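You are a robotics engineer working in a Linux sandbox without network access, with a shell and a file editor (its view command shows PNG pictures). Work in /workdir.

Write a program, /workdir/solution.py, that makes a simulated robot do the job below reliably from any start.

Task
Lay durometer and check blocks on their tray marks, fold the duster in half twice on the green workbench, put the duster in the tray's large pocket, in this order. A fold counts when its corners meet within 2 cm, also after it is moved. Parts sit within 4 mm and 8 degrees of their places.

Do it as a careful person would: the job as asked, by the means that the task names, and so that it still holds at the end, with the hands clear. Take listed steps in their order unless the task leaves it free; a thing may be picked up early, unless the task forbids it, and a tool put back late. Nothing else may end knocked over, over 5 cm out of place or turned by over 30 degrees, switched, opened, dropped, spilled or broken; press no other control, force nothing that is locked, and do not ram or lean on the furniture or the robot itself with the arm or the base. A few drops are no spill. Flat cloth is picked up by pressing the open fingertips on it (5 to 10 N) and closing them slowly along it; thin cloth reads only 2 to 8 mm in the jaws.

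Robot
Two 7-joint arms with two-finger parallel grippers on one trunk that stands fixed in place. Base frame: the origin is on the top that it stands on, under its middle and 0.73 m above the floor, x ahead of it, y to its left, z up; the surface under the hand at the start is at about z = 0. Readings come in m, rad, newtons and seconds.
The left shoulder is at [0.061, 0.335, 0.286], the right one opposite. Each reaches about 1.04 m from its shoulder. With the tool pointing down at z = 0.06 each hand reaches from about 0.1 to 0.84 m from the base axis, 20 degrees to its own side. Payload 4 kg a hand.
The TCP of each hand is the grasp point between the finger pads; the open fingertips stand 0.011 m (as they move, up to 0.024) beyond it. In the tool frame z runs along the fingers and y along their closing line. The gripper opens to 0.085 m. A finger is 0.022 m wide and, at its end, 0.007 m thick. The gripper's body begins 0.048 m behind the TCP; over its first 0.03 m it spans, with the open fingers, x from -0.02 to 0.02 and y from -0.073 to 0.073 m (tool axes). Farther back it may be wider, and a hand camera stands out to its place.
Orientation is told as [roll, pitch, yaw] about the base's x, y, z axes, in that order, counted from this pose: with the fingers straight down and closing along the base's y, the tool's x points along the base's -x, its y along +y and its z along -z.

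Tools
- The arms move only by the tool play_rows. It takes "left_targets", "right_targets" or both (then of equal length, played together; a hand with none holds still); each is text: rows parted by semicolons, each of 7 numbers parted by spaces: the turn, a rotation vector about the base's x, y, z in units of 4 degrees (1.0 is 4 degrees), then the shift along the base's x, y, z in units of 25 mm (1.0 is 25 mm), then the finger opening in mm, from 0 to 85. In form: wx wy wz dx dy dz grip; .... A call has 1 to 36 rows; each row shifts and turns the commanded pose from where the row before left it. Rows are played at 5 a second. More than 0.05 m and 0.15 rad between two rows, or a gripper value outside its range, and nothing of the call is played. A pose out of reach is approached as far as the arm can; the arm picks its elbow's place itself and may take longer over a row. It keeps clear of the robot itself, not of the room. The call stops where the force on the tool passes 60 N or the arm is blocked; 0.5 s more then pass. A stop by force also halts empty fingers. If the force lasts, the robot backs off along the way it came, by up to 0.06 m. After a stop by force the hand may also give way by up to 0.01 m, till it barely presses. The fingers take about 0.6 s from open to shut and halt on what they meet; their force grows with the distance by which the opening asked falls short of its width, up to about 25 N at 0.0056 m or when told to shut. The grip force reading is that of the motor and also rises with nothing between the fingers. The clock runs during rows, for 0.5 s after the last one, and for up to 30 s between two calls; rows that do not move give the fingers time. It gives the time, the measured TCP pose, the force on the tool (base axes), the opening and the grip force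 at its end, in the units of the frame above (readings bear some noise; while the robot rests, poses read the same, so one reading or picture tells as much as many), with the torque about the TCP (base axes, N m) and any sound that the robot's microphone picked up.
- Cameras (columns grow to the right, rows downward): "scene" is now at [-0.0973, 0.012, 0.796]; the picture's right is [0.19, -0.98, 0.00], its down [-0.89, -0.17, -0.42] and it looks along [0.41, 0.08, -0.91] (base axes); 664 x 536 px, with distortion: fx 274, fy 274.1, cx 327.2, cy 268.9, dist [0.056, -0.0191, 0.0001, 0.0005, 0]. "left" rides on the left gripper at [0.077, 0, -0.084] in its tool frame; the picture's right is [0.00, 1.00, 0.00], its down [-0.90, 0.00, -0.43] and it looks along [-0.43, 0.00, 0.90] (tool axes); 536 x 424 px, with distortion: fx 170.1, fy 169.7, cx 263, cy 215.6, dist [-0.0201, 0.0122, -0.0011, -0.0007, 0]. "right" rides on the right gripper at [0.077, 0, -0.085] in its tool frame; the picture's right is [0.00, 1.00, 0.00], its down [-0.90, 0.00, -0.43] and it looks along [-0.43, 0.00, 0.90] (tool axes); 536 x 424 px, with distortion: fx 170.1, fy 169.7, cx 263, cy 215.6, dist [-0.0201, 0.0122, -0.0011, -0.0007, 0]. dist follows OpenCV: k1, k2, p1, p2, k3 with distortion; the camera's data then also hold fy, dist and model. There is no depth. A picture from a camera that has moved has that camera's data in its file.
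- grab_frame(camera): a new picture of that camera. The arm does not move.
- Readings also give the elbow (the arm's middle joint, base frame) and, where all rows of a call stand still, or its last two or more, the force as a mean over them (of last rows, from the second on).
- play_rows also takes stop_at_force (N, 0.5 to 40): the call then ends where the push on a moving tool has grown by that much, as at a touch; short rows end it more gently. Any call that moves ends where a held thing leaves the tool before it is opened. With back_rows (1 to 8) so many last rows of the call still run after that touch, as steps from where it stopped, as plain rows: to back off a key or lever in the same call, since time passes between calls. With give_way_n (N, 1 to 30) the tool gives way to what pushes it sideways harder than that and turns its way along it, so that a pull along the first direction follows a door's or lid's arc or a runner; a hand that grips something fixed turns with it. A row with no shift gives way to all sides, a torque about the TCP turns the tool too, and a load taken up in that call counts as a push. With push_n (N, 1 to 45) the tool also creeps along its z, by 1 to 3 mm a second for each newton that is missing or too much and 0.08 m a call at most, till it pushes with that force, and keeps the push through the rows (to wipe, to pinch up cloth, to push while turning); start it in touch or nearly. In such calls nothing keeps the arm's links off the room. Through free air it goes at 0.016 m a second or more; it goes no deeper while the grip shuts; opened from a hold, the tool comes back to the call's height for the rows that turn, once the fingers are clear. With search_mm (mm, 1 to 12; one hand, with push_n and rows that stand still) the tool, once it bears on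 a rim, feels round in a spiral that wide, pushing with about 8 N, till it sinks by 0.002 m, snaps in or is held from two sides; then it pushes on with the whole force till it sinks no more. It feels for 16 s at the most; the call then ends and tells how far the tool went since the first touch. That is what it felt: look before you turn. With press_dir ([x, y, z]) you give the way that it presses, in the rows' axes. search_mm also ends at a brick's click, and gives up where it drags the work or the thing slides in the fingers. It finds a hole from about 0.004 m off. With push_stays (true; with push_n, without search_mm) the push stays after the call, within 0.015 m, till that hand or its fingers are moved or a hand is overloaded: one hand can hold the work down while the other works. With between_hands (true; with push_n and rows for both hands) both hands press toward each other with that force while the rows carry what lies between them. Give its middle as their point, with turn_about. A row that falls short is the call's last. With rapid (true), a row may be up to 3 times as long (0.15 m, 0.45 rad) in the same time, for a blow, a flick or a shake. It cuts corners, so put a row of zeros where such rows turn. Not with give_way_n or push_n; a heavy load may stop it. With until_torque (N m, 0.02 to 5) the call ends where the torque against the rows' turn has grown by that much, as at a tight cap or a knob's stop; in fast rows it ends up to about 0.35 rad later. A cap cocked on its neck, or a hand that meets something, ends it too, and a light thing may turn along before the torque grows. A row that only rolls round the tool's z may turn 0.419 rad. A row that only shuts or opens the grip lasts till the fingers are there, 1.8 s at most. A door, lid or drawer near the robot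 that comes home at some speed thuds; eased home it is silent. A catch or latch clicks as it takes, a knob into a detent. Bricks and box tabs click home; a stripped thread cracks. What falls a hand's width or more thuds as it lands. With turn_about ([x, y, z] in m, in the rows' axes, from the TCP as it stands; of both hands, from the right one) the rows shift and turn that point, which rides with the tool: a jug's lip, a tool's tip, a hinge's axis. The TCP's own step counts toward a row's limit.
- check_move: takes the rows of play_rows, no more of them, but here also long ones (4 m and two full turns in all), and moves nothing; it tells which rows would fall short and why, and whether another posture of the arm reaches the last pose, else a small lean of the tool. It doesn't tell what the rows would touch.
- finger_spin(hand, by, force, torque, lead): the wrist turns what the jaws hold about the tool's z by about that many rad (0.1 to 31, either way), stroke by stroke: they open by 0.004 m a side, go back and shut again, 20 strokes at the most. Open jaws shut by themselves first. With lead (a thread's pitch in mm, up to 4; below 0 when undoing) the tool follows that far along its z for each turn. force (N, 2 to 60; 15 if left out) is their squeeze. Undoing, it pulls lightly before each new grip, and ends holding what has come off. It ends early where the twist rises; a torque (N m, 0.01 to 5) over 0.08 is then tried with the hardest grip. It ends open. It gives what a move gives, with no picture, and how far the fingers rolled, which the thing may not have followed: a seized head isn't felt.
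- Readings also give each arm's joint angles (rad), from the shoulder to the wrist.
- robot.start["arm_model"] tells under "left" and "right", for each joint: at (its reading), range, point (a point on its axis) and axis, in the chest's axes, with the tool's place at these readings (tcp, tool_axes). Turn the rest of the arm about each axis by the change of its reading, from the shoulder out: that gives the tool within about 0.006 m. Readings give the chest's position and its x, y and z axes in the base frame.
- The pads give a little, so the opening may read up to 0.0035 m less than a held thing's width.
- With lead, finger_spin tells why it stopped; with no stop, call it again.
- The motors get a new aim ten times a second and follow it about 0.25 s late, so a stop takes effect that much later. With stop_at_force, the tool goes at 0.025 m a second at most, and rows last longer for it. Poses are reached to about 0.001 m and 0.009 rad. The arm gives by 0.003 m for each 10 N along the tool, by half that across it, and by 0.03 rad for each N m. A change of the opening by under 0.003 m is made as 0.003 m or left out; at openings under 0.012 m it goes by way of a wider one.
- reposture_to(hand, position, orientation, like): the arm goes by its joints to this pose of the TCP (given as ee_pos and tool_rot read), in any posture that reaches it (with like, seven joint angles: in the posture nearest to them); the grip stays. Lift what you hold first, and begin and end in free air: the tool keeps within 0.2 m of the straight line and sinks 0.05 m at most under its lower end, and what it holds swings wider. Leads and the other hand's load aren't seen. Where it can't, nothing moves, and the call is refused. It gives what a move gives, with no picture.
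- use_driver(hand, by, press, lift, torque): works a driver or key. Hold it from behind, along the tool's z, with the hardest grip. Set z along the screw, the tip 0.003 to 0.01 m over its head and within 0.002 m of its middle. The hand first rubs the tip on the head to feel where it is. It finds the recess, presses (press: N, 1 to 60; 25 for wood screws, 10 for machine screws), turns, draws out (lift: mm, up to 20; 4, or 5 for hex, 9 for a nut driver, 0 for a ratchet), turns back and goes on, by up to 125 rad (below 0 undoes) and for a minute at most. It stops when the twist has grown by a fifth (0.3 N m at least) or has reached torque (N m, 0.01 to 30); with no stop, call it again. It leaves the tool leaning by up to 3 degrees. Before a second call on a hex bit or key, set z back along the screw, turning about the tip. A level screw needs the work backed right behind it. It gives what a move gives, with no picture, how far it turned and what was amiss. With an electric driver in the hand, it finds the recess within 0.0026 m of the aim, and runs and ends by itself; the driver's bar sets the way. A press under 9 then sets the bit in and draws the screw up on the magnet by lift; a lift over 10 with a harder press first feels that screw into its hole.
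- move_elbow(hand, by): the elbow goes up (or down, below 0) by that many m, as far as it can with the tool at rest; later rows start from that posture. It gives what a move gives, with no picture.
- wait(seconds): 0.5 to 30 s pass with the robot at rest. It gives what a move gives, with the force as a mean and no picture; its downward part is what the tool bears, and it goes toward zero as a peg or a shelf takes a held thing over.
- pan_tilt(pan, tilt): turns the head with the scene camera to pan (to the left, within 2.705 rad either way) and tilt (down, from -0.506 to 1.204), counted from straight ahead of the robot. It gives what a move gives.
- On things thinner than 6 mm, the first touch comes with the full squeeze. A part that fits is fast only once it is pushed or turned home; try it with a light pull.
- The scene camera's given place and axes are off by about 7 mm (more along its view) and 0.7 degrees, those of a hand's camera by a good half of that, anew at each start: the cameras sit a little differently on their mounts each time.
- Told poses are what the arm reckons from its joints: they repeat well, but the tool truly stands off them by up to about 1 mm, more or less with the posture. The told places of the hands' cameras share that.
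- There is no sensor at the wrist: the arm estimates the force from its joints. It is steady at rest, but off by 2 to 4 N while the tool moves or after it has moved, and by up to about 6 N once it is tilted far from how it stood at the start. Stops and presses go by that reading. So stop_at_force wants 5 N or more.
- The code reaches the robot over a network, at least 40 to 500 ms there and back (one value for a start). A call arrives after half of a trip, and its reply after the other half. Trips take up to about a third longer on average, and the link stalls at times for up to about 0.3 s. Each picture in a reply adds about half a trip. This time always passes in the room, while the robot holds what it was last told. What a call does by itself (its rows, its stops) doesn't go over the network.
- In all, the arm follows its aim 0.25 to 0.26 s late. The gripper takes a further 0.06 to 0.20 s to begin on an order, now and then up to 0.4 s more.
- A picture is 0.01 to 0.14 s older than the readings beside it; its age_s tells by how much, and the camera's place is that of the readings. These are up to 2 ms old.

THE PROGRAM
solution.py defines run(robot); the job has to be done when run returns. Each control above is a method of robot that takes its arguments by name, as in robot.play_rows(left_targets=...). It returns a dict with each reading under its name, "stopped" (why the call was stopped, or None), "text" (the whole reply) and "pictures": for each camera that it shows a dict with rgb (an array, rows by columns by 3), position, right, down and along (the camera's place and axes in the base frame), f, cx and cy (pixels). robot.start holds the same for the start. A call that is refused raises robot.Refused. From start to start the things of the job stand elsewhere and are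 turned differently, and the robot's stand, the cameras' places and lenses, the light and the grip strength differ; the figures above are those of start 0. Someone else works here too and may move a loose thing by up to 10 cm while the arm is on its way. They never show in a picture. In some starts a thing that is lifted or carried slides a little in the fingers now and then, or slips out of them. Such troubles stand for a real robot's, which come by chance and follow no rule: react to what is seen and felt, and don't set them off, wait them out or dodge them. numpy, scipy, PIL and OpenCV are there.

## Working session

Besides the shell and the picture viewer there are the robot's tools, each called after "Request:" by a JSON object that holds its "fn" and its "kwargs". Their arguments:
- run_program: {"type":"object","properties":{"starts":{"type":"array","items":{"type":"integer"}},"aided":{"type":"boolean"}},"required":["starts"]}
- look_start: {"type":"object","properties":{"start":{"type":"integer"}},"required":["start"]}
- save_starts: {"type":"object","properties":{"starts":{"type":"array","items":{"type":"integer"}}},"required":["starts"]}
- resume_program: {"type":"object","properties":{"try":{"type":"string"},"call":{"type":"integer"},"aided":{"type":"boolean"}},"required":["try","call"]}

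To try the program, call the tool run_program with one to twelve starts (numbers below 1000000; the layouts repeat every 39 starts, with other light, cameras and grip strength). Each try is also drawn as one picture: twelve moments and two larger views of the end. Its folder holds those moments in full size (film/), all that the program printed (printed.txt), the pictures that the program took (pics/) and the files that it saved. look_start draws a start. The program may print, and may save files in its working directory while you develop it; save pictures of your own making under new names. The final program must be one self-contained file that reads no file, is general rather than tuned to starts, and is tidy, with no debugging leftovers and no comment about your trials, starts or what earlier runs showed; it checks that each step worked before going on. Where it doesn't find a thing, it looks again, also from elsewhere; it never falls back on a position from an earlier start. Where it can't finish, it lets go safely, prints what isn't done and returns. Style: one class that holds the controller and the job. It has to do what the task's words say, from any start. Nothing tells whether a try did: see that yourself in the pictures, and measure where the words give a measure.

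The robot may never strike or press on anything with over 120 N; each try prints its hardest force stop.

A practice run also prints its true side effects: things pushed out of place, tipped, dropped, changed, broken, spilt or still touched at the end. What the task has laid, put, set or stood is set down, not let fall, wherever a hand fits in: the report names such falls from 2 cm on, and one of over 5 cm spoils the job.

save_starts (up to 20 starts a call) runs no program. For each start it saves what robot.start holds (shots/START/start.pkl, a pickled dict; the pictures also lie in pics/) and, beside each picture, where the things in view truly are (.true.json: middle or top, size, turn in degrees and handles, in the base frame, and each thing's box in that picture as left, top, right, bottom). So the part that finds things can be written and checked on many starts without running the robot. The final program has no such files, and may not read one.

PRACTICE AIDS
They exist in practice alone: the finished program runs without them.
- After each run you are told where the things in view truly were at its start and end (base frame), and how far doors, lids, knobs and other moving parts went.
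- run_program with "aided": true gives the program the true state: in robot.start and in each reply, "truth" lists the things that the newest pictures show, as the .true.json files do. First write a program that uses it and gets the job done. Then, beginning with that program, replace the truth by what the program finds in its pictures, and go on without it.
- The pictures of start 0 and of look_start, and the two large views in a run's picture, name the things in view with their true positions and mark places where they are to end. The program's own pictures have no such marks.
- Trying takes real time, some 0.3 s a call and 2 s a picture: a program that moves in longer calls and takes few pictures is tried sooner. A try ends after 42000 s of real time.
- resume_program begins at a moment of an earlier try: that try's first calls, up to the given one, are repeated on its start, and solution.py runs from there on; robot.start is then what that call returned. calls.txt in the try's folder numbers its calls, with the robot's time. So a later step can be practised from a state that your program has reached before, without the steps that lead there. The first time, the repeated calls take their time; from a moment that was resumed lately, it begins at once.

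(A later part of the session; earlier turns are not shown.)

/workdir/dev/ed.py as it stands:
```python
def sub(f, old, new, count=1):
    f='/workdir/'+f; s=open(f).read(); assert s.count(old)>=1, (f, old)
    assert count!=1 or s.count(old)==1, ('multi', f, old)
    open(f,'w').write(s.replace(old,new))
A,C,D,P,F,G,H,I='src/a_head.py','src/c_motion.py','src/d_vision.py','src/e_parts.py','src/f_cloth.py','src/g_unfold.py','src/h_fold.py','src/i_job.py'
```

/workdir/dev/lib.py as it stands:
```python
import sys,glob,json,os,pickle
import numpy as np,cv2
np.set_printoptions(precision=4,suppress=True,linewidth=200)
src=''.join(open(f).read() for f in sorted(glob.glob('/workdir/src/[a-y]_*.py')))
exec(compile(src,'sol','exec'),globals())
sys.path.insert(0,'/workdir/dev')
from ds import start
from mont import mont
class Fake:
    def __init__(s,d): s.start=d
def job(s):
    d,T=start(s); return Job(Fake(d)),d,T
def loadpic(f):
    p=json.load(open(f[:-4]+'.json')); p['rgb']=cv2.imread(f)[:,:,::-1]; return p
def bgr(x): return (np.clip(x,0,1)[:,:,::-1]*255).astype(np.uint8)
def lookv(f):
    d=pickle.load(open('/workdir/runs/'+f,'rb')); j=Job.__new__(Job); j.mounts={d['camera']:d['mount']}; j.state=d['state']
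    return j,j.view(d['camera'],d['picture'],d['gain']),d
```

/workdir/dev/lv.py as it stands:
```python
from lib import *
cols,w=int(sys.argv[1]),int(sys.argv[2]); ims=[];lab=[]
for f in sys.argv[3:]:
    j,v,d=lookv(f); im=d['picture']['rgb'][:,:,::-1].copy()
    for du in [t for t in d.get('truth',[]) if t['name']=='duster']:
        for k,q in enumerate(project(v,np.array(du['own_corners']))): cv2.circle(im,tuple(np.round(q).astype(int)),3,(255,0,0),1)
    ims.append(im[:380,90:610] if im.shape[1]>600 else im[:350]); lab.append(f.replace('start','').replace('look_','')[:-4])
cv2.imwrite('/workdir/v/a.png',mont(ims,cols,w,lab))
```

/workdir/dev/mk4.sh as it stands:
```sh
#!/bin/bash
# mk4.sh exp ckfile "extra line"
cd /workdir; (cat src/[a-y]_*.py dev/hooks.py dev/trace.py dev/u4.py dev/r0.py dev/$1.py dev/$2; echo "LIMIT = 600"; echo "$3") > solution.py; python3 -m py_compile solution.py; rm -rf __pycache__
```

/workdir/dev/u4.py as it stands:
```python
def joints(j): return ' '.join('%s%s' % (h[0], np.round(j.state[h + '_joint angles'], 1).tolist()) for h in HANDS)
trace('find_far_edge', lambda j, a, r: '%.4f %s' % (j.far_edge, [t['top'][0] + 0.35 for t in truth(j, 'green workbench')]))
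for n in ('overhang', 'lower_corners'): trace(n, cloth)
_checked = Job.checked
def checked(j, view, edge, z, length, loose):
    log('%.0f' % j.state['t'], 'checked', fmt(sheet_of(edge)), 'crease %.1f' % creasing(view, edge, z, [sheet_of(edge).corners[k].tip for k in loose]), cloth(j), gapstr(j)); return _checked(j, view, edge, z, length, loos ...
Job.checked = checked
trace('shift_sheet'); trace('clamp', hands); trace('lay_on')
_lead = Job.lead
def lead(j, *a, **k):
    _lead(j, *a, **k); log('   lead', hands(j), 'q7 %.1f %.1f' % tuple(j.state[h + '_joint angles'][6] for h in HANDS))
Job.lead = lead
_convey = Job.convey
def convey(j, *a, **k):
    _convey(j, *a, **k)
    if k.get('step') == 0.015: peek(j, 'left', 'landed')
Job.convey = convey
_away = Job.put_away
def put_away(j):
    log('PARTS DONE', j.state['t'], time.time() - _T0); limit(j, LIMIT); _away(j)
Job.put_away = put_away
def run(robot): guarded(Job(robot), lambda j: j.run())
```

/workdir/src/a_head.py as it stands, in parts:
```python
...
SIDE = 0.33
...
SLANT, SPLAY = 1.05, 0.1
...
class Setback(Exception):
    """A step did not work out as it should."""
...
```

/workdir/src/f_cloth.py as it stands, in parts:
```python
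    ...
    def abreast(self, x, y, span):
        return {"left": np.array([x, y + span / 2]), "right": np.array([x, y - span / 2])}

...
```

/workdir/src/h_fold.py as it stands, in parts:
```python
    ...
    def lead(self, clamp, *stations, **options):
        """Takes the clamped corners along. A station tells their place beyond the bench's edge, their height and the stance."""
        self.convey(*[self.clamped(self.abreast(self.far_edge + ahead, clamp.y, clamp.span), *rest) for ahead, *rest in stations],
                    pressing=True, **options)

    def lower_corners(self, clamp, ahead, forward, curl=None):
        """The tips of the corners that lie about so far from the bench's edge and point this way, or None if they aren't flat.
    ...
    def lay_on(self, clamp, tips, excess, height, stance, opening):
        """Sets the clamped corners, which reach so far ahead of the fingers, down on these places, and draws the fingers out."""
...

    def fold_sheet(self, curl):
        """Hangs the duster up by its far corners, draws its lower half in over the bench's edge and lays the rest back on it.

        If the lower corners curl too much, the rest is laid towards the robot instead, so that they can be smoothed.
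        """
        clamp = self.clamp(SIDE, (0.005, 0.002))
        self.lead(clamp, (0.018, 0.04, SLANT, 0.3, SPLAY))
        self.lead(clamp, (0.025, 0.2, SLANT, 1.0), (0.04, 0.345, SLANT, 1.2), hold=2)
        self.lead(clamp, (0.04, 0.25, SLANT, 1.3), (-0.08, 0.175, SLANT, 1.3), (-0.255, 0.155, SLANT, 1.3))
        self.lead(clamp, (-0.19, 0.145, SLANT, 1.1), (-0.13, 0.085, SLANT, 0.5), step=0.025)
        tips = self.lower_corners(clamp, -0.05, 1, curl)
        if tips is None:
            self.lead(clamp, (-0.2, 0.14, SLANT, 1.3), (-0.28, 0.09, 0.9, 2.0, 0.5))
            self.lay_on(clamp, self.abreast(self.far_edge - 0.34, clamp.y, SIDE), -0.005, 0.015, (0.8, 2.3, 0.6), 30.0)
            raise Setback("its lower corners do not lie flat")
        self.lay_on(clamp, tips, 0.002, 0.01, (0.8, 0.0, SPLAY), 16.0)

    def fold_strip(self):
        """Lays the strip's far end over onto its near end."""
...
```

```bash
cd /workdir; cat runs/069_start1022/log.txt | cut -c1-260
```

```text
525 outline_in_tray [view1] -> None view1 (421 -208 3) (422 98 24) (173 62 21) (201 -125 6) open 0.8 top 0.029 gaps  max 0
525 whole_outline [] -> E0.78 view2 (421 -208 3) (422 98 24) (173 62 21) (201 -125 6) open 0.8 top 0.029
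530 sheet [[0.301, -0.026]] -> S((293 -43) (273 329) a-3 b(15 10 43 8) E0.81) view3 (421 -208 3) (422 98 24) (173 62 21) (201 -125 6) open 0.8 top 0.029 gaps  max 0
530 best_side [E0.81] -> {l:C(424 110 in-138 a98 b11) r:C(417 -208 in135 a90 b15)} 
533 examine [{l:C(439 113 in-138 a90 b15) r:C(420 -215 in132 a90 b8)}] -> {l:C(421 107 in-138 a106 b11) r:C(419 -208 in130 a95 b6)} view5 (421 -208 3) (422 98 24) (173 62 21) (201 -125 6) open 0.8 top 0.029
541 spread [{l:Pi(375 65 y2.31 w85) r:Pi(379 -160 y3.84 w85)} 0.0400 14.0000] -> None l(406 95 71) w85.1 F[1, -1, -1] r(405 -194 72) w85.1 F[1, 0, -1]
544 sheet [[0.293, -0.043]] -> S((316 -26) (267 331) a-3 b(5 1 40 8) E0.83) view6 (440 -194 3) (449 124 25) (143 127 1) (221 -104 5) open 0.82 top 0.027 gaps  max 0
544 best_side [E0.83] -> {l:C(453 133 in-140 a90 b8) r:C(434 -193 in132 a94 b4)} 
544 spread_out [] -> {l:[0.456, 0.132] r:[0.437, -0.196]} 
551 shift_sheet [{l:[0.456, 0.132] r:[0.437, -0.196]} 0.0210] -> None 
552 overhang [left [0.52, 0.135]] -> [0.1260 True] view7 (539 -191 -12) (534 113 28) (227 111 1) (318 -115 5) open 0.8 top 0.028
552 overhang [right [0.52, -0.195]] -> [-0.1960 False] view8 (539 -191 -12) (534 113 28) (227 111 1) (318 -115 5) open 0.8 top 0.028
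559 clamp [0.3300 [0.0050 0.0020]] -> [-0.0350 0.2710] l(541 123 12) w1.7 F[1, -2, -2] r(536 -193 16) w1.7 F[-4, -1, 3]
   lead l(539 121 52) w1.7 F[0, -1, -2] r(539 -191 53) w1.7 F[-3, -1, -6] q7 1.3 0.4
   lead l(562 120 357) w1.7 F[0, -2, -2] r(562 -191 358) w1.7 F[-4, -2, -4] q7 1.6 0.8
   lead l(268 120 168) w1.7 F[0, -2, -2] r(267 -192 168) w1.7 F[-2, -1, -3] q7 2.7 0.9
   lead l(392 120 97) w1.7 F[0, -2, 0] r(391 -192 98) w1.7 F[-4, -2, -4] q7 1.8 0.5
569 lower_corners [[-0.0350 0.2710] -0.0500 1 -1.0000] -> None view9 (396 -187 98) (393 129 103) (456 126 6) (446 -187 1) open 0.5 top 0.103
   lead l(249 116 105) w1.7 F[0, -1, -1] r(248 -187 107) w1.7 F[0, -3, -4] q7 2.9 1.5
575 peek landed view10 (187 -181 35) (197 120 41) (456 126 6) (446 -187 1) open 0.84 top 0.041  gaps  max 0 l(194 113 33) w1.7 F[1, 0, -1] r(193 -184 34) w1.7 F[-2, -2, -2]
578 lay_on [[-0.0350 0.2710] {l:[0.179, 0.13] r:[0.179, -0.2]} -0.0050 0.0150 [0.8000 2.3000 0.6000] 30.0000] -> None 
578 fold_sheet [-1.0000] SETBACK its lower corners do not lie flat 
reposture right [-1.665, 0.829, -1.574, 1.813, 0.841, 1.407, 0.977] [-0.173, 0.33, 0.812, 1.859, -0.276, 1.072, 2.157] 7.099999999999909
592 put_down [] -> None 
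592 outline_in_tray [view11] -> None view11 (165 -192 1) (172 135 1) (456 126 6) (446 -187 1) open 0.86 top 0.014 gaps  max 0
592 whole_outline [] -> E0.86 view12 (165 -192 1) (172 135 1) (456 126 6) (446 -187 1) open 0.86 top 0.014
597 sheet [[0.306, -0.017]] -> S((309 -33) (291 331) a-1 b(7 7 6 20) E0.88) view13 (165 -192 1) (172 135 1) (456 126 6) (446 -187 1) open 0.86 top 0.014 gaps  max 0
597 best_side [E0.88] -> {l:C(453 124 in-133 a101 b4) r:C(440 -185 in135 a90 b25)} 
600 examine [{l:C(458 129 in-136 a90 b7) r:C(451 -202 in134 a90 b20)}] -> {l:C(454 125 in-135 a98 b2) r:C(443 -185 in134 a104 b7)} view15 (165 -192 1) (172 135 1) (456 126 6) (446 -187 1) open 0.86 top 0.014
607 spread [{l:Pi(410 81 y2.35 w85) r:Pi(400 -141 y3.91 w85)} 0.0400 14.0000] -> None l(439 112 71) w85.1 F[1, 1, 0] r(429 -172 71) w85.1 F[0, 0, -3]
610 sheet [[0.309, -0.033]] -> S((309 -33) (292 331) a-1 b(5 7 6 8) E0.88) view16 (165 -192 1) (172 135 1) (458 128 5) (451 -194 6) open 0.87 top 0.013 gaps  max 0
610 best_side [E0.88] -> {l:C(454 127 in-134 a100 b3) r:C(448 -194 in135 a90 b11)} 
610 spread_out [] -> {l:[0.456, 0.128] r:[0.45, -0.198]} 
618 shift_sheet [{l:[0.456, 0.128] r:[0.45, -0.198]} 0.0180] -> None 
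619 overhang [left [0.52, 0.135]] -> [0.1370 False] view17 (209 -190 1) (214 137 1) (538 135 -5) (537 -189 -5) open 0.98 top 0.011
619 overhang [right [0.52, -0.195]] -> [-0.1940 False] view18 (209 -190 1) (214 137 1) (538 135 -5) (537 -189 -5) open 0.98 top 0.011
626 clamp [0.3300 [0.0050 0.0020]] -> [-0.0285 0.2800] l(537 134 12) w1.7 F[0, -2, 0] r(536 -191 12) w1.7 F[-3, -1, -3]
   lead l(539 133 52) w1.7 F[0, -2, -3] r(540 -189 52) w1.7 F[-3, -2, -5] q7 0.7 1.0
   lead l(562 132 358) w1.7 F[1, -3, -4] r(562 -189 357) w1.7 F[-4, 0, -5] q7 1.0 1.3
   lead l(268 132 167) w1.7 F[1, -2, -1] r(267 -188 168) w1.7 F[-2, -1, -5] q7 1.3 1.9
   lead l(391 133 97) w1.7 F[0, -2, -3] r(392 -189 97) w1.7 F[-4, -2, -4] q7 0.9 1.4
636 lower_corners [[-0.0285 0.2800] -0.0500 1 0.0140] -> {l:[0.471, 0.132] r:[0.469, -0.193]} view20 (469 -192 3) (470 132 14) (385 135 94) (385 -190 94) open 0.55 top 0.094
639 peek landed view21 (491 -193 4) (499 130 14) (463 126 28) (461 -185 26) open 0.54 top 0.028  gaps 21(-36 -4 14) 30(-30 8 22) max 38 l(470 125 28) w1.7 F[0, -1, 0] r(469 -186 27) w1.7 F[-2, -2, -3]
642 lay_on [[-0.0285 0.2800] {l:[0.471, 0.132] r:[0.469, -0.193]} 0.0020 0.0100 [0.8000 0.0000 0.1000] 16.0000] -> None 
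642 fold_sheet [0.0140] -> None 
646 checked S((407 -30) (177 334) a-2 b(1 4 1 7) E0.54) crease 6.1 view22 (492 -193 3) (500 131 13) (472 131 9) (462 -193 7) open 0.54 top 0.013  gaps 21(-28 0 -4) 30(-30 0 4) max 30
Traceback (most recent call last):
  File "solution.py", line 1776, in guarded
    try: f(j)
         ~^^^
  File "solution.py", line 1834, in experiment
    j.folded(0.12, SIDE, 0.2, [FAR_LEFT, FAR_RIGHT])
    ~~~~~~~~^^^^^^^^^^^^^^^^^^^^^^^^^^^^^^^^^^^^^^^^
  File "solution.py", line 1645, in folded
    return self.checked(view, self.outline(view, near, 0.32, 0.0015), 0.001, length, loose)
           ~~~~~~~~~~~~^^^^^^^^^^^^^^^^^^^^^^^^^^^^^^^^^^^^^^^^^^^^^^^^^^^^^^^^^^^^^^^^^^^^
  File "solution.py", line 1803, in checked
    log('%.0f' % j.state['t'], 'checked', fmt(sheet_of(edge)), 'crease %.1f' % creasing(view, edge, z, [sheet_of(edge).corners[k].tip for k in loose]), cloth(j), gapstr(j)); return _checked(j, view, edge, z, length, loose)
                                                                                                                                                                                     ~~~~~~~~^^^^^^^^^^^^^^^^^^^^^^^^^^^^^^^^^
  File "solution.py", line 1638, in checked
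    raise Setback("its corners do not meet")
<run_path>.Setback: its corners do not meet

done 645.7 869.996356010437
```

```bash
cd /workdir/dev; python3 lv.py 3 560 069_start1022/look_013.pkl 069_start1022/look_016.pkl 069_start1022/look_019.pkl 069_start1022/look_020.pkl 069_start1022/look_021.pkl 069_start1022/look_022.pkl 068_start1022/look_005.pkl 068_start1022/look_006.pkl 068_start1022/look_007.pkl 2>&1 | tail -3; grep -h -A3 "lower_corners.* 1 \(0\|->\)" ../runs/05[3-9]*/log.txt ../runs/060*/log.txt | grep -E "lower_corners|landed|checked" | cut -c1-230 | head -60
```

```text
(no output)
```

View /workdir/v/a.png

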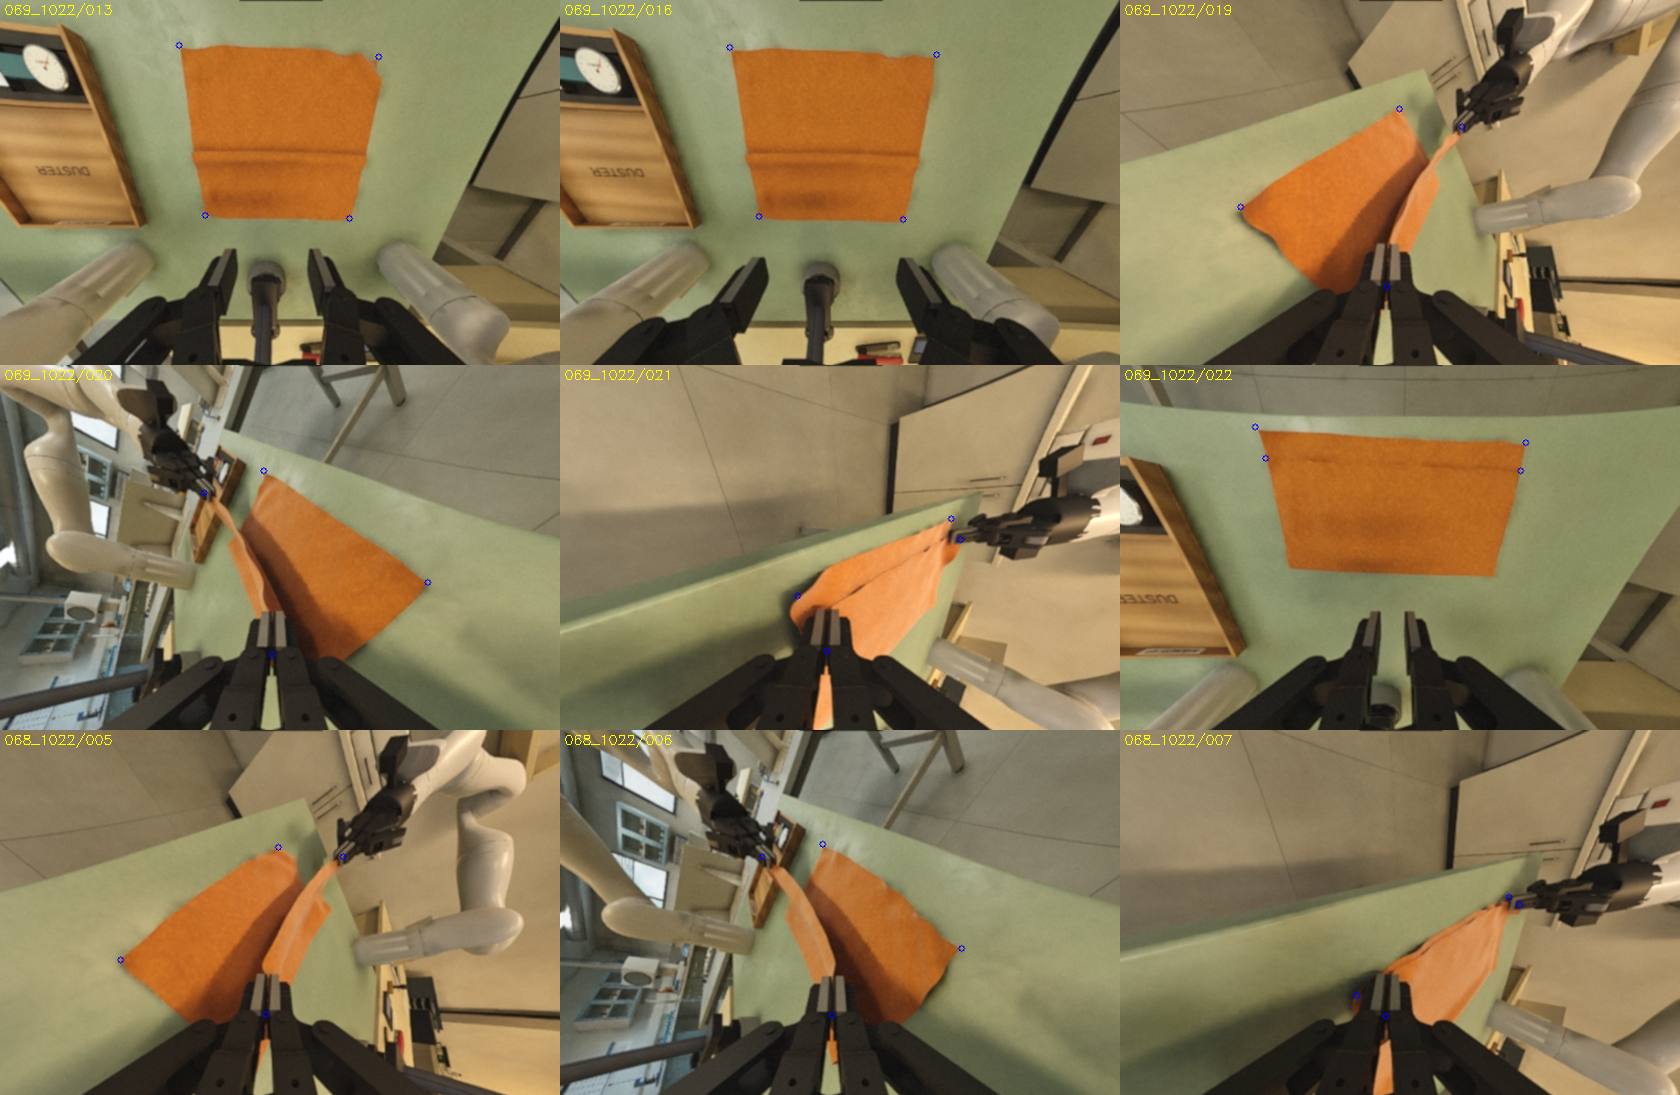

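```bash
cd /workdir; grep -n -A14 "def fold_sheet" dev/src_061/h_fold.py dev/src_054/h_fold.py | cut -c1-170; for f in runs/05[2-9]*/log.txt runs/060*/log.txt; do echo == $f; grep -E "lower_corners|landed|checked|fold_sheet" $f | awk '/lower_corners/{p=($0 ~ / 1\] ->| 1 0\.[0-9]*\] ->/)} p' | grep -v fold_sheet | cut -c1-215; done
```

```text
dev/src_061/h_fold.py:120:    def fold_sheet(self):
dev/src_061/h_fold.py-121-        """Hangs the duster up by its far corners, draws its lower half in over the bench's edge and lays the rest back on it."""
dev/src_061/h_fold.py-122-        clamp = self.clamp(SIDE, (0.005, 0.002))
dev/src_061/h_fold.py-123-        self.lead(clamp, (0.018, 0.04, SLANT, 0.3, SPLAY))
dev/src_061/h_fold.py-124-        for _ in range(3):
dev/src_061/h_fold.py-125-            self.lead(clamp, (0.025, 0.2, SLANT, 1.0), (0.04, 0.345, SLANT, 1.2), hold=2)
dev/src_061/h_fold.py-126-            self.lead(clamp, (0.04, 0.25, SLANT, 1.3), (-0.08, 0.175, SLANT, 1.3), (-0.23, 0.155, SLANT, 1.3))
dev/src_061/h_fold.py-127-            self.lead(clamp, (-0.17, 0.145, SLANT, 1.1), (-0.11, 0.085, SLANT, 0.5), step=0.025)
dev/src_061/h_fold.py-128-            tips = self.lower_corners(clamp, -0.04, 1, single=True)
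dev/src_061/h_fold.py-129-            if tips:
dev/src_061/h_fold.py-130-                return self.lay_on(clamp, tips, 0.001, 0.01, (0.8, 0.0, SPLAY), 16.0)
dev/src_061/h_fold.py-131-        raise Setback("its lower corners do not lie flat")
dev/src_061/h_fold.py-132-
dev/src_061/h_fold.py-133-    def fold_strip(self):
dev/src_061/h_fold.py-134-        """Lays the strip's far end over onto its near end."""
--
dev/src_054/h_fold.py:108:    def fold_sheet(self):
dev/src_054/h_fold.py-109-        """Hangs the duster up by its far corners, draws its lower half in over the bench's edge, and lays the upper half back onto it."""
dev/src_054/h_fold.py-110-        clamp = self.clamp(SIDE)
dev/src_054/h_fold.py-111-        self.lead(clamp, (0.018, 0.04, SLANT, 0.3, SPLAY))
dev/src_054/h_fold.py-112-        for _ in range(3):
dev/src_054/h_fold.py-113-            self.lead(clamp, (0.025, 0.2, SLANT, 1.0), (0.04, 0.345, SLANT, 1.2), hold=2)
dev/src_054/h_fold.py-114-            self.lead(clamp, (0.04, 0.25, SLANT, 1.3), (-0.08, 0.175, SLANT, 1.3), (-0.23, 0.155, SLANT, 1.3))
dev/src_054/h_fold.py-115-            self.lead(clamp, (-0.17, 0.145, SLANT, 1.1), (-0.11, 0.085, SLANT, 0.5), step=0.025)
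dev/src_054/h_fold.py-116-            tips = self.lower_corners(clamp, -0.04, 1, single=True)
dev/src_054/h_fold.py-117-            if tips:
dev/src_054/h_fold.py-118-                return self.lay_on(clamp, tips, 0.006, 0.01, (0.8, 0.0, SPLAY), 16.0)
dev/src_054/h_fold.py-119-        raise Setback("its lower corners do not lie flat")
dev/src_054/h_fold.py-120-
dev/src_054/h_fold.py-121-    def fold_strip(self):
dev/src_054/h_fold.py-122-        """Lays the strip's far end over onto its near end."""
== runs/052_start114/log.txt
580 lower_corners [[-0.2373 0.2800 {l:0.0050 r:0.0200}] -0.0350 1] -> None view75 (505 -405 4) (488 -363 86) (439 -88 59) (507 -84 5) open 0.45 top 0.092
591 lower_corners [[-0.2373 0.2800 {l:0.0050 r:0.0200}] -0.0350 1] -> {l:[0.506, -0.083] r:[0.511, -0.404]} view77 (511 -405 2) (488 -362 88) (439 -88 59) (509 -82 6) open 0.46 top 0.093
594 peek landed view78 (512 -405 2) (523 -370 3) (469 -98 3) (509 -80 7) open 0.46 top 0.041  gaps 10(11 35 1) 32(40 18 4) max 44 l(505 -90 33) w1.5 F[-4, -1, 14] r(497 -397 29) w1.5 F[3, 0, 1]
== runs/052_start40/log.txt
822 lower_corners [[-0.0310 0.2830 {l:0.0120 r:0.0050}] -0.0350 1] -> None view137 (502 132 89) (490 -156 62) (547 -208 1) (559 107 4) open 0.43 top 0.093
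832 lower_corners [[-0.0310 0.2830 {l:0.0120 r:0.0050}] -0.0350 1] -> None view139 (503 131 89) (490 -157 61) (544 -209 1) (558 107 4) open 0.42 top 0.093
843 lower_corners [[-0.0310 0.2830 {l:0.0120 r:0.0050}] -0.0350 1] -> None view141 (503 132 89) (501 -157 57) (542 -210 1) (557 107 4) open 0.42 top 0.093
== runs/052_start43/log.txt
== runs/052_start58/log.txt
403 lower_corners [[-0.0310 0.2630 {l:0.0150 r:0.0050}] -0.0350 1] -> None view65 (437 -160 57) (491 -199 1) (524 111 3) (475 128 109) open 0.43 top 0.109
413 lower_corners [[-0.0310 0.2630 {l:0.0150 r:0.0050}] -0.0350 1] -> None view67 (436 -159 58) (490 -202 1) (523 112 3) (474 129 108) open 0.43 top 0.108
423 lower_corners [[-0.0310 0.2630 {l:0.0150 r:0.0050}] -0.0350 1] -> None view69 (436 -159 58) (489 -203 1) (522 113 3) (473 129 108) open 0.44 top 0.108
624 lower_corners [[-0.0295 0.2800 {l:0.0110 r:0.0060}] -0.0350 1] -> None view102 (458 -182 88) (506 -190 1) (529 121 6) (463 112 87) open 0.5 top 0.097
== runs/052_start81/log.txt
403 lower_corners [[-0.1831 0.2830 {l:0.0060 r:0.0070}] -0.0350 1] -> {l:[0.586, -0.026] r:[0.582, -0.344]} view56 (583 -343 1) (589 -28 5) (521 -26 101) (516 -344 100) open 0.56 top 0.101
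407 peek landed view57 (583 -344 1) (590 -24 2) (594 -35 26) (583 -337 28) open 0.51 top 0.028  gaps 21(4 -11 24) 30(0 7 27) max 27 l(584 -32 26) w1.5 F[-2, 1, 0] r(580 -337 28) w1.5 F[-2, -2, -2]
== runs/052_start86/log.txt
414 lower_corners [[-0.0290 0.2790 {l:0.0080 r:0.0100}] -0.0350 1] -> {l:[0.52, 0.106] r:[0.491, -0.212]} view67 (410 111 85) (521 106 5) (491 -212 1) (419 -182 97) open 0.59 top 0.097
417 peek landed view68 (514 81 11) (521 107 6) (493 -212 1) (492 -201 23) open 0.51 top 0.023  gaps 10(7 26 -5) 32(-1 11 22) max 27 l(517 98 28) w1.1 F[1, 1, 0] r(485 -206 27) w1.6 F[1, -1, 1]
675 lower_corners [[-0.0280 0.2750 {l:0.0100 r:0.0090}] -0.0350 1] -> None view102 (440 -189 5) (404 102 27) (385 130 54) (413 -173 38) open 0.4 top 0.093
== runs/053_start114/log.txt
== runs/053_start43/log.txt
== runs/053_start58/log.txt
== runs/053_start86/log.txt
== runs/054_start120/log.txt
520 lower_corners [[-0.1885 0.2810] -0.0400 1] -> {l:[0.589, -0.04] r:[0.588, -0.35]} view69 (499 -28 86) (511 -331 86) (591 -350 1) (590 -33 16) open 0.49 top 0.095
523 peek landed view70 (566 -49 21) (581 -327 12) (592 -349 1) (593 -33 12) open 0.49 top 0.026  gaps 21(11 -22 -11) 30(27 16 -9) max 32 l(586 -47 27) w1.6 F[0, 2, -3] r(584 -343 27) w1.9 F[1, -1, 0]
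532 checked S((509 -190) (163 331) a-1 b(3 5 1 9) E0.49) crease 3.6 view71 (570 -34 3) (582 -334 2) (592 -349 1) (593 -30 11) open 0.49 top 0.027  gaps 21(10 -15 -1) 30(23 4 8) max 24
== runs/054_start127/log.txt
422 lower_corners [[-0.0295 0.2780] -0.0400 1] -> {l:[0.494, 0.128] r:[0.485, -0.197]} view68 (410 128 90) (406 -178 86) (486 -196 1) (495 130 2) open 0.55 top 0.098
425 peek landed view69 (485 109 16) (474 -179 17) (488 -197 2) (499 130 2) open 0.51 top 0.025  gaps 21(14 -18 -15) 30(14 21 -14) max 28 l(489 121 28) w2.1 F[1, 1, 3] r(481 -190 28) w1.6 F[-3, 0, 7]
431 checked S((411 -35) (164 334) a-2 b(5 3 3 7) E0.50) crease 1.9 view70 (499 131 1) (475 -183 2) (489 -196 2) (500 130 1) open 0.51 top 0.017  gaps 21(14 -13 0) 30(1 -1 0) max 19
== runs/054_start141/log.txt
321 lower_corners [[-0.0329 0.2740] -0.0400 1] -> {l:[0.486, 0.126] r:[0.479, -0.193]} view53 (420 125 102) (488 127 2) (481 -193 1) (418 -190 101) open 0.56 top 0.102
324 peek landed view54 (491 121 30) (490 129 2) (481 -193 1) (481 -187 28) open 0.5 top 0.03  gaps 10(-1 8 -28) 32(0 6 27) max 29 l(483 120 27) w1.4 F[0, 1, 1] r(474 -186 27) w1.4 F[-1, 1, 2]
331 checked S((403 -35) (165 336) a-2 b(5 1 0 3) E0.51) crease 2.3 view55 (491 128 1) (490 131 1) (481 -193 1) (484 -199 2) open 0.51 top 0.011  gaps 10(-1 3 0) 32(3 -6 1) max 6
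771 lower_corners [[-0.0352 0.2790] -0.0400 1] -> None view104 (489 122 1) (416 106 90) (420 -192 100) (467 -187 10) open 0.55 top 0.1
781 lower_corners [[-0.0352 0.2790] -0.0400 1] -> None view106 (481 126 1) (417 106 90) (420 -192 100) (466 -184 10) open 0.51 top 0.1
791 lower_corners [[-0.0352 0.2790] -0.0400 1] -> None view108 (482 126 1) (416 106 91) (420 -191 100) (466 -184 10) open 0.51 top 0.1
== runs/054_start154/log.txt
378 lower_corners [[-0.0927 0.2800] -0.0400 1] -> {l:[0.523, 0.07] r:[0.527, -0.251]} view58 (528 -252 4) (469 -242 96) (471 66 102) (525 72 3) open 0.52 top 0.102
381 peek landed view59 (527 -253 4) (530 -236 21) (528 63 35) (525 72 3) open 0.51 top 0.035  gaps 10(3 17 17) 32(-3 9 -32) max 33 l(517 62 34) w1.7 F[-8, 3, 13] r(522 -244 27) w1.7 F[1, 2, -2]
388 checked S((446 -91) (165 335) a0 b(3 2 1 7) E0.51) crease 1.9 view60 (528 -253 1) (532 -245 1) (530 73 5) (525 72 3) open 0.51 top 0.01  gaps 10(4 8 0) 32(-5 -1 -2) max 8
== runs/054_start20/log.txt
411 lower_corners [[-0.0255 0.2780] -0.0400 1] -> {l:[0.529, 0.129] r:[0.532, -0.184]} view69 (532 -185 1) (530 131 1) (466 133 99) (463 -187 100) open 0.55 top 0.1
414 peek landed view70 (533 -186 1) (533 137 1) (529 123 27) (529 -180 29) open 0.5 top 0.029  gaps 21(-4 -14 26) 30(-4 6 28) max 29 l(525 123 27) w1.7 F[2, 0, -1] r(527 -177 27) w1.7 F[1, 0, 0]
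421 checked S((454 -25) (166 333) a-0 b(6 4 3 2) E0.51) crease 2.1 view71 (533 -186 1) (534 138 1) (535 134 1) (536 -188 4) open 0.51 top 0.01  gaps 21(1 -4 0) 30(3 -2 3) max 4
== runs/054_start33/log.txt
357 lower_corners [[-0.0415 0.2560] -0.0400 1] -> {l:[0.473, 0.141] r:[0.485, -0.176]} view58 (417 -185 97) (417 111 102) (474 140 3) (487 -178 3) open 0.51 top 0.102
360 peek landed view59 (485 -159 24) (473 131 34) (487 150 5) (483 -173 5) open 0.51 top 0.036  gaps 21(14 19 -29) 30(-2 -14 -19) max 37 l(470 126 29) w1.7 F[0, 0, 3] r(481 -163 27) w1.7 F[-2, 2, 1]
367 checked S((404 -8) (165 336) a0 b(8 2 2 6) E0.51) crease 5.3 view60 (492 -164 2) (463 130 35) (487 150 4) (485 -173 3) open 0.51 top 0.035  gaps 21(24 20 -31) 30(-7 -9 1) max 44
552 lower_corners [[-0.0350 0.2770] -0.0400 1] -> {l:[0.496, 0.111] r:[0.483, -0.208]} view80 (408 126 91) (496 111 1) (484 -210 3) (418 -187 97) open 0.55 top 0.097
555 peek landed view81 (484 105 23) (499 113 3) (486 -210 5) (484 -196 23) open 0.51 top 0.025  gaps 10(15 8 -20) 32(-2 14 18) max 26 l(491 103 26) w7.2 F[2, 0, -2] r(479 -201 28) w1.7 F[-2, 1, 1]
562 checked S((413 -43) (166 333) a-2 b(8 2 1 5) E0.51) crease 2.4 view82 (489 115 2) (498 113 2) (486 -211 4) (484 -202 4) open 0.51 top 0.02  gaps 10(9 -2 0) 32(-2 9 0) max 9
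== runs/055_start141/log.txt
== runs/056_start141/log.txt
== runs/057_start120/log.txt
461 lower_corners [[-0.1835 0.2820] -0.0400 1] -> {l:[0.593, -0.019] r:[0.603, -0.33]} view6 (515 -26 96) (507 -343 90) (606 -330 1) (592 -13 17) open 0.55 top 0.096
465 peek landed view7 (595 -28 23) (594 -320 23) (607 -329 1) (597 -12 13) open 0.5 top 0.024  gaps 21(13 -9 -22) 30(2 16 -10) max 27 l(593 -25 28) w1.6 F[-1, 2, -2] r(605 -324 26) w1.6 F[1, -2, 0]
473 checked S((518 -174) (165 332) a1 b(2 3 3 8) E0.50) crease 1.9 view8 (597 -21 12) (600 -331 3) (607 -329 1) (597 -11 14) open 0.5 top 0.014  gaps 21(7 2 -2) 30(0 10 2) max 10
== runs/058_start120/log.txt
== runs/059_start120/log.txt
== runs/060_start120/log.txt
```

```bash
cd /workdir/dev; cat > /tmp/e3.py <<'EOF'
from ed import *
s=open('/workdir/'+H).read()
a=s.index("    def fold_sheet(self, curl):"); b=s.index("    def fold_strip(self):")
new='''    def draw_in(self, clamp):
        """Hangs the clamped duster up and draws its lower half in over the bench's edge."""
        self.lead(clamp, (0.025, 0.2, SLANT, 1.0), (0.04, 0.345, SLANT, 1.2), hold=2)
        self.lead(clamp, (0.04, 0.25, SLANT, 1.3), (-0.08, 0.175, SLANT, 1.3), (-0.255, 0.155, SLANT, 1.3))

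    def fold_sheet(self, curl):
        """Takes the duster by its far corners, and lays its upper half back on the lower one.

        If the lower corners curl too much, it is laid out flat instead, so that they can be smoothed.
        """
        clamp = self.clamp(SIDE, (0.005, 0.002))
        self.lead(clamp, (0.018, 0.04, SLANT, 0.3, SPLAY))
        self.draw_in(clamp)
        self.lead(clamp, (-0.19, 0.145, SLANT, 1.1), (-0.13, 0.085, SLANT, 0.5), step=0.025)
        tips = self.lower_corners(clamp, -0.05, 1, curl)
        if tips is None:
            self.draw_in(clamp)
            self.lead(clamp, (-0.28, 0.09, 0.9, 2.0, 0.5))
            self.lay_on(clamp, self.abreast(max(self.far_edge - 0.375, 0.175), clamp.y, SIDE), -0.005, 0.015, (0.8, 2.3, 0.6), 30.0)
            raise Setback("its lower corners do not lie flat")
        self.lay_on(clamp, tips, 0.002, 0.01, (0.8, 0.0, SPLAY), 16.0)

'''
open('/workdir/'+H,'w').write(s[:a]+new+s[b:])
EOF
PYTHONPATH=/workdir/dev python3 /tmp/e3.py; cd /workdir; dev/mk4.sh r8 ck1022.txt ""
```

```text
(no output)
```

Request:
{"fn": "resume_program", "kwargs": {"try": "061_start1022", "call": 253, "aided": true}}

```text
start 1022: the program ran to its end; ended at 658 s after 64 calls; force stops 0; side effects: none; picture: runs/070_start1022/film.png
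truly, at the start (base frame, m): dial durometer middle [0.414, -0.071, 0.012], turned -19.0 degrees; check block middle [0.142, -0.119, 0.01], turned -116.0 degrees; check block middle [0.343, -0.361, 0.01], turned -8.0 degrees; check block middle [0.326, -0.256, 0.01], turned 65.0 degrees; duster middle [0.306, 0.076, 0.019], its own corners [[0.373, 0.022, 0.011], [0.369, 0.17, 0.022], [0.337, 0.142, 0.01], [0.275, -0.035, 0.001]], 27% lying open; green workbench top [0.17, 0.133, 0.0], turned 90.0 degrees; tray's large pocket top [0.267, 0.395, 0.008], turned 90.0 degrees; wooden kit tray middle [0.31, 0.395, 0.015], turned 90.0 degrees
truly, at the end (base frame, m): dial durometer middle [0.417, 0.339, 0.023], turned 89.0 degrees; check block middle [0.416, 0.415, 0.021], turned 90.0 degrees; check block middle [0.417, 0.454, 0.021], turned 90.0 degrees; check block middle [0.416, 0.49, 0.021], turned 90.0 degrees; duster middle [0.307, -0.032, 0.002], its own corners [[0.462, -0.197, 0.004], [0.449, 0.119, 0.014], [0.174, 0.136, 0.002], [0.177, -0.191, 0.004]], 89% lying open; green workbench top [0.17, 0.133, 0.0], turned 90.0 degrees; tray's large pocket top [0.267, 0.395, 0.008], turned 90.0 degrees; wooden kit tray middle [0.31, 0.395, 0.015], turned 90.0 degrees
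 = f(j, *a, **k)
             ~^^^^^^^^^^^^
  File "solution.py", line 1625, in fold_sheet
    raise Setback("its lower corners do not lie flat")
<run_path>.Setback: its lower corners do not lie flat
```

```bash
cd /workdir; cat runs/070_start1022/log.txt | cut -c1-260
```

```text
525 outline_in_tray [view1] -> None view1 (421 -208 3) (422 98 24) (173 62 21) (201 -125 6) open 0.8 top 0.029 gaps  max 0
525 whole_outline [] -> E0.78 view2 (421 -208 3) (422 98 24) (173 62 21) (201 -125 6) open 0.8 top 0.029
530 sheet [[0.301, -0.026]] -> S((293 -43) (274 329) a-3 b(15 10 43 8) E0.81) view3 (421 -208 3) (422 98 24) (173 62 21) (201 -125 6) open 0.8 top 0.029 gaps  max 0
530 best_side [E0.81] -> {l:C(425 110 in-140 a90 b21) r:C(416 -208 in132 a96 b4)} 
533 examine [{l:C(439 113 in-138 a90 b15) r:C(420 -215 in132 a90 b8)}] -> {l:C(421 107 in-137 a106 b11) r:C(419 -208 in130 a95 b6)} view5 (421 -208 3) (422 98 24) (173 62 21) (201 -125 6) open 0.8 top 0.029
540 spread [{l:Pi(375 65 y2.32 w85) r:Pi(379 -160 y3.84 w85)} 0.0400 14.0000] -> None l(406 94 71) w84.8 F[0, 0, -1] r(406 -194 71) w85.1 F[1, 0, -1]
543 sheet [[0.293, -0.043]] -> S((314 -26) (266 331) a-4 b(4 1 40 7) E0.83) view6 (439 -192 4) (449 124 26) (143 127 1) (220 -105 5) open 0.82 top 0.027 gaps  max 0
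543 best_side [E0.83] -> {l:C(453 132 in-139 a90 b7) r:C(434 -192 in133 a94 b4)} 
543 spread_out [] -> {l:[0.455, 0.132] r:[0.435, -0.196]} 
551 shift_sheet [{l:[0.455, 0.132] r:[0.435, -0.196]} 0.0210] -> None 
553 overhang [left [0.52, 0.135]] -> [0.1230 False] view7 (539 -190 -11) (534 109 28) (228 112 1) (318 -115 5) open 0.8 top 0.028
553 overhang [right [0.52, -0.195]] -> [-0.1960 False] view8 (539 -190 -11) (534 109 28) (228 112 1) (318 -115 5) open 0.8 top 0.028
559 clamp [0.3300 [0.0050 0.0020]] -> [-0.0365 0.2680] l(537 119 13) w1.7 F[1, -2, 1] r(537 -192 16) w1.7 F[-4, -1, 2]
   lead l(540 118 51) w1.7 F[0, -3, -4] r(539 -190 52) w1.7 F[-4, -1, -6] q7 1.3 0.4
   lead l(561 118 357) w1.7 F[0, -4, -1] r(562 -191 357) w1.7 F[-3, -1, -4] q7 1.6 0.8
   lead l(269 117 167) w1.7 F[1, -2, -2] r(266 -191 168) w1.7 F[-2, -1, -4] q7 2.6 0.9
   lead l(392 118 97) w1.7 F[0, -1, 0] r(391 -191 97) w1.7 F[-3, -2, -4] q7 1.8 0.5
569 lower_corners [[-0.0365 0.2680] -0.0500 1 -1.0000] -> None view9 (394 -187 97) (383 119 91) (458 134 6) (455 -180 1) open 0.48 top 0.098
   lead l(562 117 357) w1.7 F[0, -4, -3] r(561 -191 358) w1.7 F[-3, -1, -5] q7 1.6 0.8
   lead l(269 116 167) w1.7 F[-1, -3, -2] r(266 -191 168) w1.7 F[-2, -1, -4] q7 2.6 0.9
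   lead l(249 113 105) w1.7 F[1, 0, -2] r(248 -187 106) w1.7 F[-1, -3, -3] q7 2.9 1.5
582 peek landed view10 (185 -182 33) (199 110 23) (454 136 6) (452 -182 4) open 0.86 top 0.034  gaps  max 0 l(190 111 32) w1.7 F[1, -1, 0] r(189 -184 34) w1.7 F[0, -1, -2]
585 lay_on [[-0.0365 0.2680] {l:[0.175, 0.129] r:[0.175, -0.201]} -0.0050 0.0150 [0.8000 2.3000 0.6000] 30.0000] -> None 
585 fold_sheet [-1.0000] SETBACK its lower corners do not lie flat 
reposture right [-1.665, 0.827, -1.571, 1.813, 0.836, 1.403, 0.984] [-0.166, 0.33, 0.824, 1.862, -0.281, 1.073, 2.171] 6.800000000000068
598 put_down [] -> None 
598 outline_in_tray [view11] -> None view11 (162 -189 1) (181 123 1) (454 136 6) (452 -182 4) open 0.88 top 0.014 gaps  max 0
598 whole_outline [] -> E0.87 view12 (162 -189 1) (181 123 1) (454 136 6) (452 -182 4) open 0.88 top 0.014
603 sheet [[0.307, -0.015]] -> S((307 -28) (298 331) a-0 b(7 12 6 14) E0.90) view13 (162 -189 1) (181 123 1) (454 136 6) (452 -182 4) open 0.88 top 0.014 gaps  max 0
603 best_side [E0.90] -> {l:C(449 136 in-137 a90 b17) r:C(448 -182 in136 a88 b14)} 
606 examine [{l:C(456 137 in-135 a90 b7) r:C(455 -194 in135 a90 b14)}] -> {l:C(452 135 in-133 a96 b2) r:C(450 -181 in135 a99 b7)} view15 (162 -189 1) (181 123 1) (454 136 6) (452 -182 4) open 0.88 top 0.014
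613 spread [{l:Pi(410 90 y2.39 w85) r:Pi(406 -137 y3.92 w85)} 0.0400 14.0000] -> None l(438 121 72) w85.1 F[1, 0, 0] r(436 -168 71) w85.1 F[0, 0, -3]
616 sheet [[0.307, -0.028]] -> S((308 -28) (298 331) a0 b(5 13 5 8) E0.90) view16 (162 -189 1) (181 123 1) (456 138 6) (455 -186 7) open 0.89 top 0.016 gaps  max 0
616 best_side [E0.90] -> {l:C(453 135 in-136 a90 b11) r:C(453 -187 in136 a83 b11)} 
616 spread_out [] -> {l:[0.454, 0.138] r:[0.455, -0.19]} 
623 shift_sheet [{l:[0.454, 0.138] r:[0.455, -0.19]} 0.0180] -> None 
624 overhang [left [0.52, 0.135]] -> [0.1360 False] view17 (208 -192 1) (227 118 1) (538 134 -3) (537 -190 -5) open 0.99 top 0.009
624 overhang [right [0.52, -0.195]] -> [-0.1940 False] view18 (208 -192 1) (227 118 1) (538 134 -3) (537 -190 -5) open 0.99 top 0.009
631 clamp [0.3300 [0.0050 0.0020]] -> [-0.0290 0.2790] l(536 132 12) w1.7 F[1, -2, 0] r(536 -191 12) w1.7 F[-3, -1, -4]
   lead l(539 131 53) w1.7 F[-1, 0, -2] r(538 -190 52) w1.7 F[-3, -2, -6] q7 0.7 1.0
   lead l(562 131 358) w1.7 F[0, -2, -2] r(561 -189 358) w1.7 F[-3, -2, -5] q7 1.0 1.3
   lead l(269 130 168) w1.7 F[0, -2, -2] r(267 -190 167) w1.7 F[-3, -1, -5] q7 1.3 2.0
   lead l(391 131 98) w1.7 F[1, -2, -2] r(392 -189 98) w1.7 F[-3, -2, -5] q7 0.9 1.4
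642 lower_corners [[-0.0290 0.2790] -0.0500 1 0.0140] -> None view19 (467 -195 5) (453 119 14) (384 134 94) (387 -190 96) open 0.57 top 0.096
   lead l(562 130 358) w1.7 F[1, -1, -1] r(561 -190 358) w1.7 F[-2, -2, -5] q7 1.0 1.3
   lead l(268 130 168) w1.7 F[2, -1, -1] r(266 -189 168) w1.7 F[-1, -3, -5] q7 1.3 2.0
   lead l(249 126 106) w1.7 F[1, -1, -1] r(248 -185 106) w1.7 F[-2, -2, -4] q7 1.8 2.4
655 peek landed view20 (462 -197 4) (449 119 14) (198 125 28) (192 -182 30) open 0.88 top 0.03  gaps  max 0 l(190 124 33) w1.7 F[0, -1, 0] r(188 -182 33) w1.7 F[-2, -2, -3]
658 lay_on [[-0.0290 0.2790] {l:[0.175, 0.136] r:[0.175, -0.194]} -0.0050 0.0150 [0.8000 2.3000 0.6000] 30.0000] -> None 
658 fold_sheet [0.0140] SETBACK its lower corners do not lie flat 
Traceback (most recent call last):
  File "solution.py", line 1781, in guarded
    try: f(j)
         ~^^^
  File "solution.py", line 1838, in experiment
    j.fold_sheet(0.014)
    ~~~~~~~~~~~~^^^^^^^
  File "solution.py", line 1755, in g
    try: r = f(j, *a, **k)
             ~^^^^^^^^^^^^
  File "solution.py", line 1625, in fold_sheet
    raise Setback("its lower corners do not lie flat")
<run_path>.Setback: its lower corners do not lie flat

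done 657.8 960.2862904071808
```

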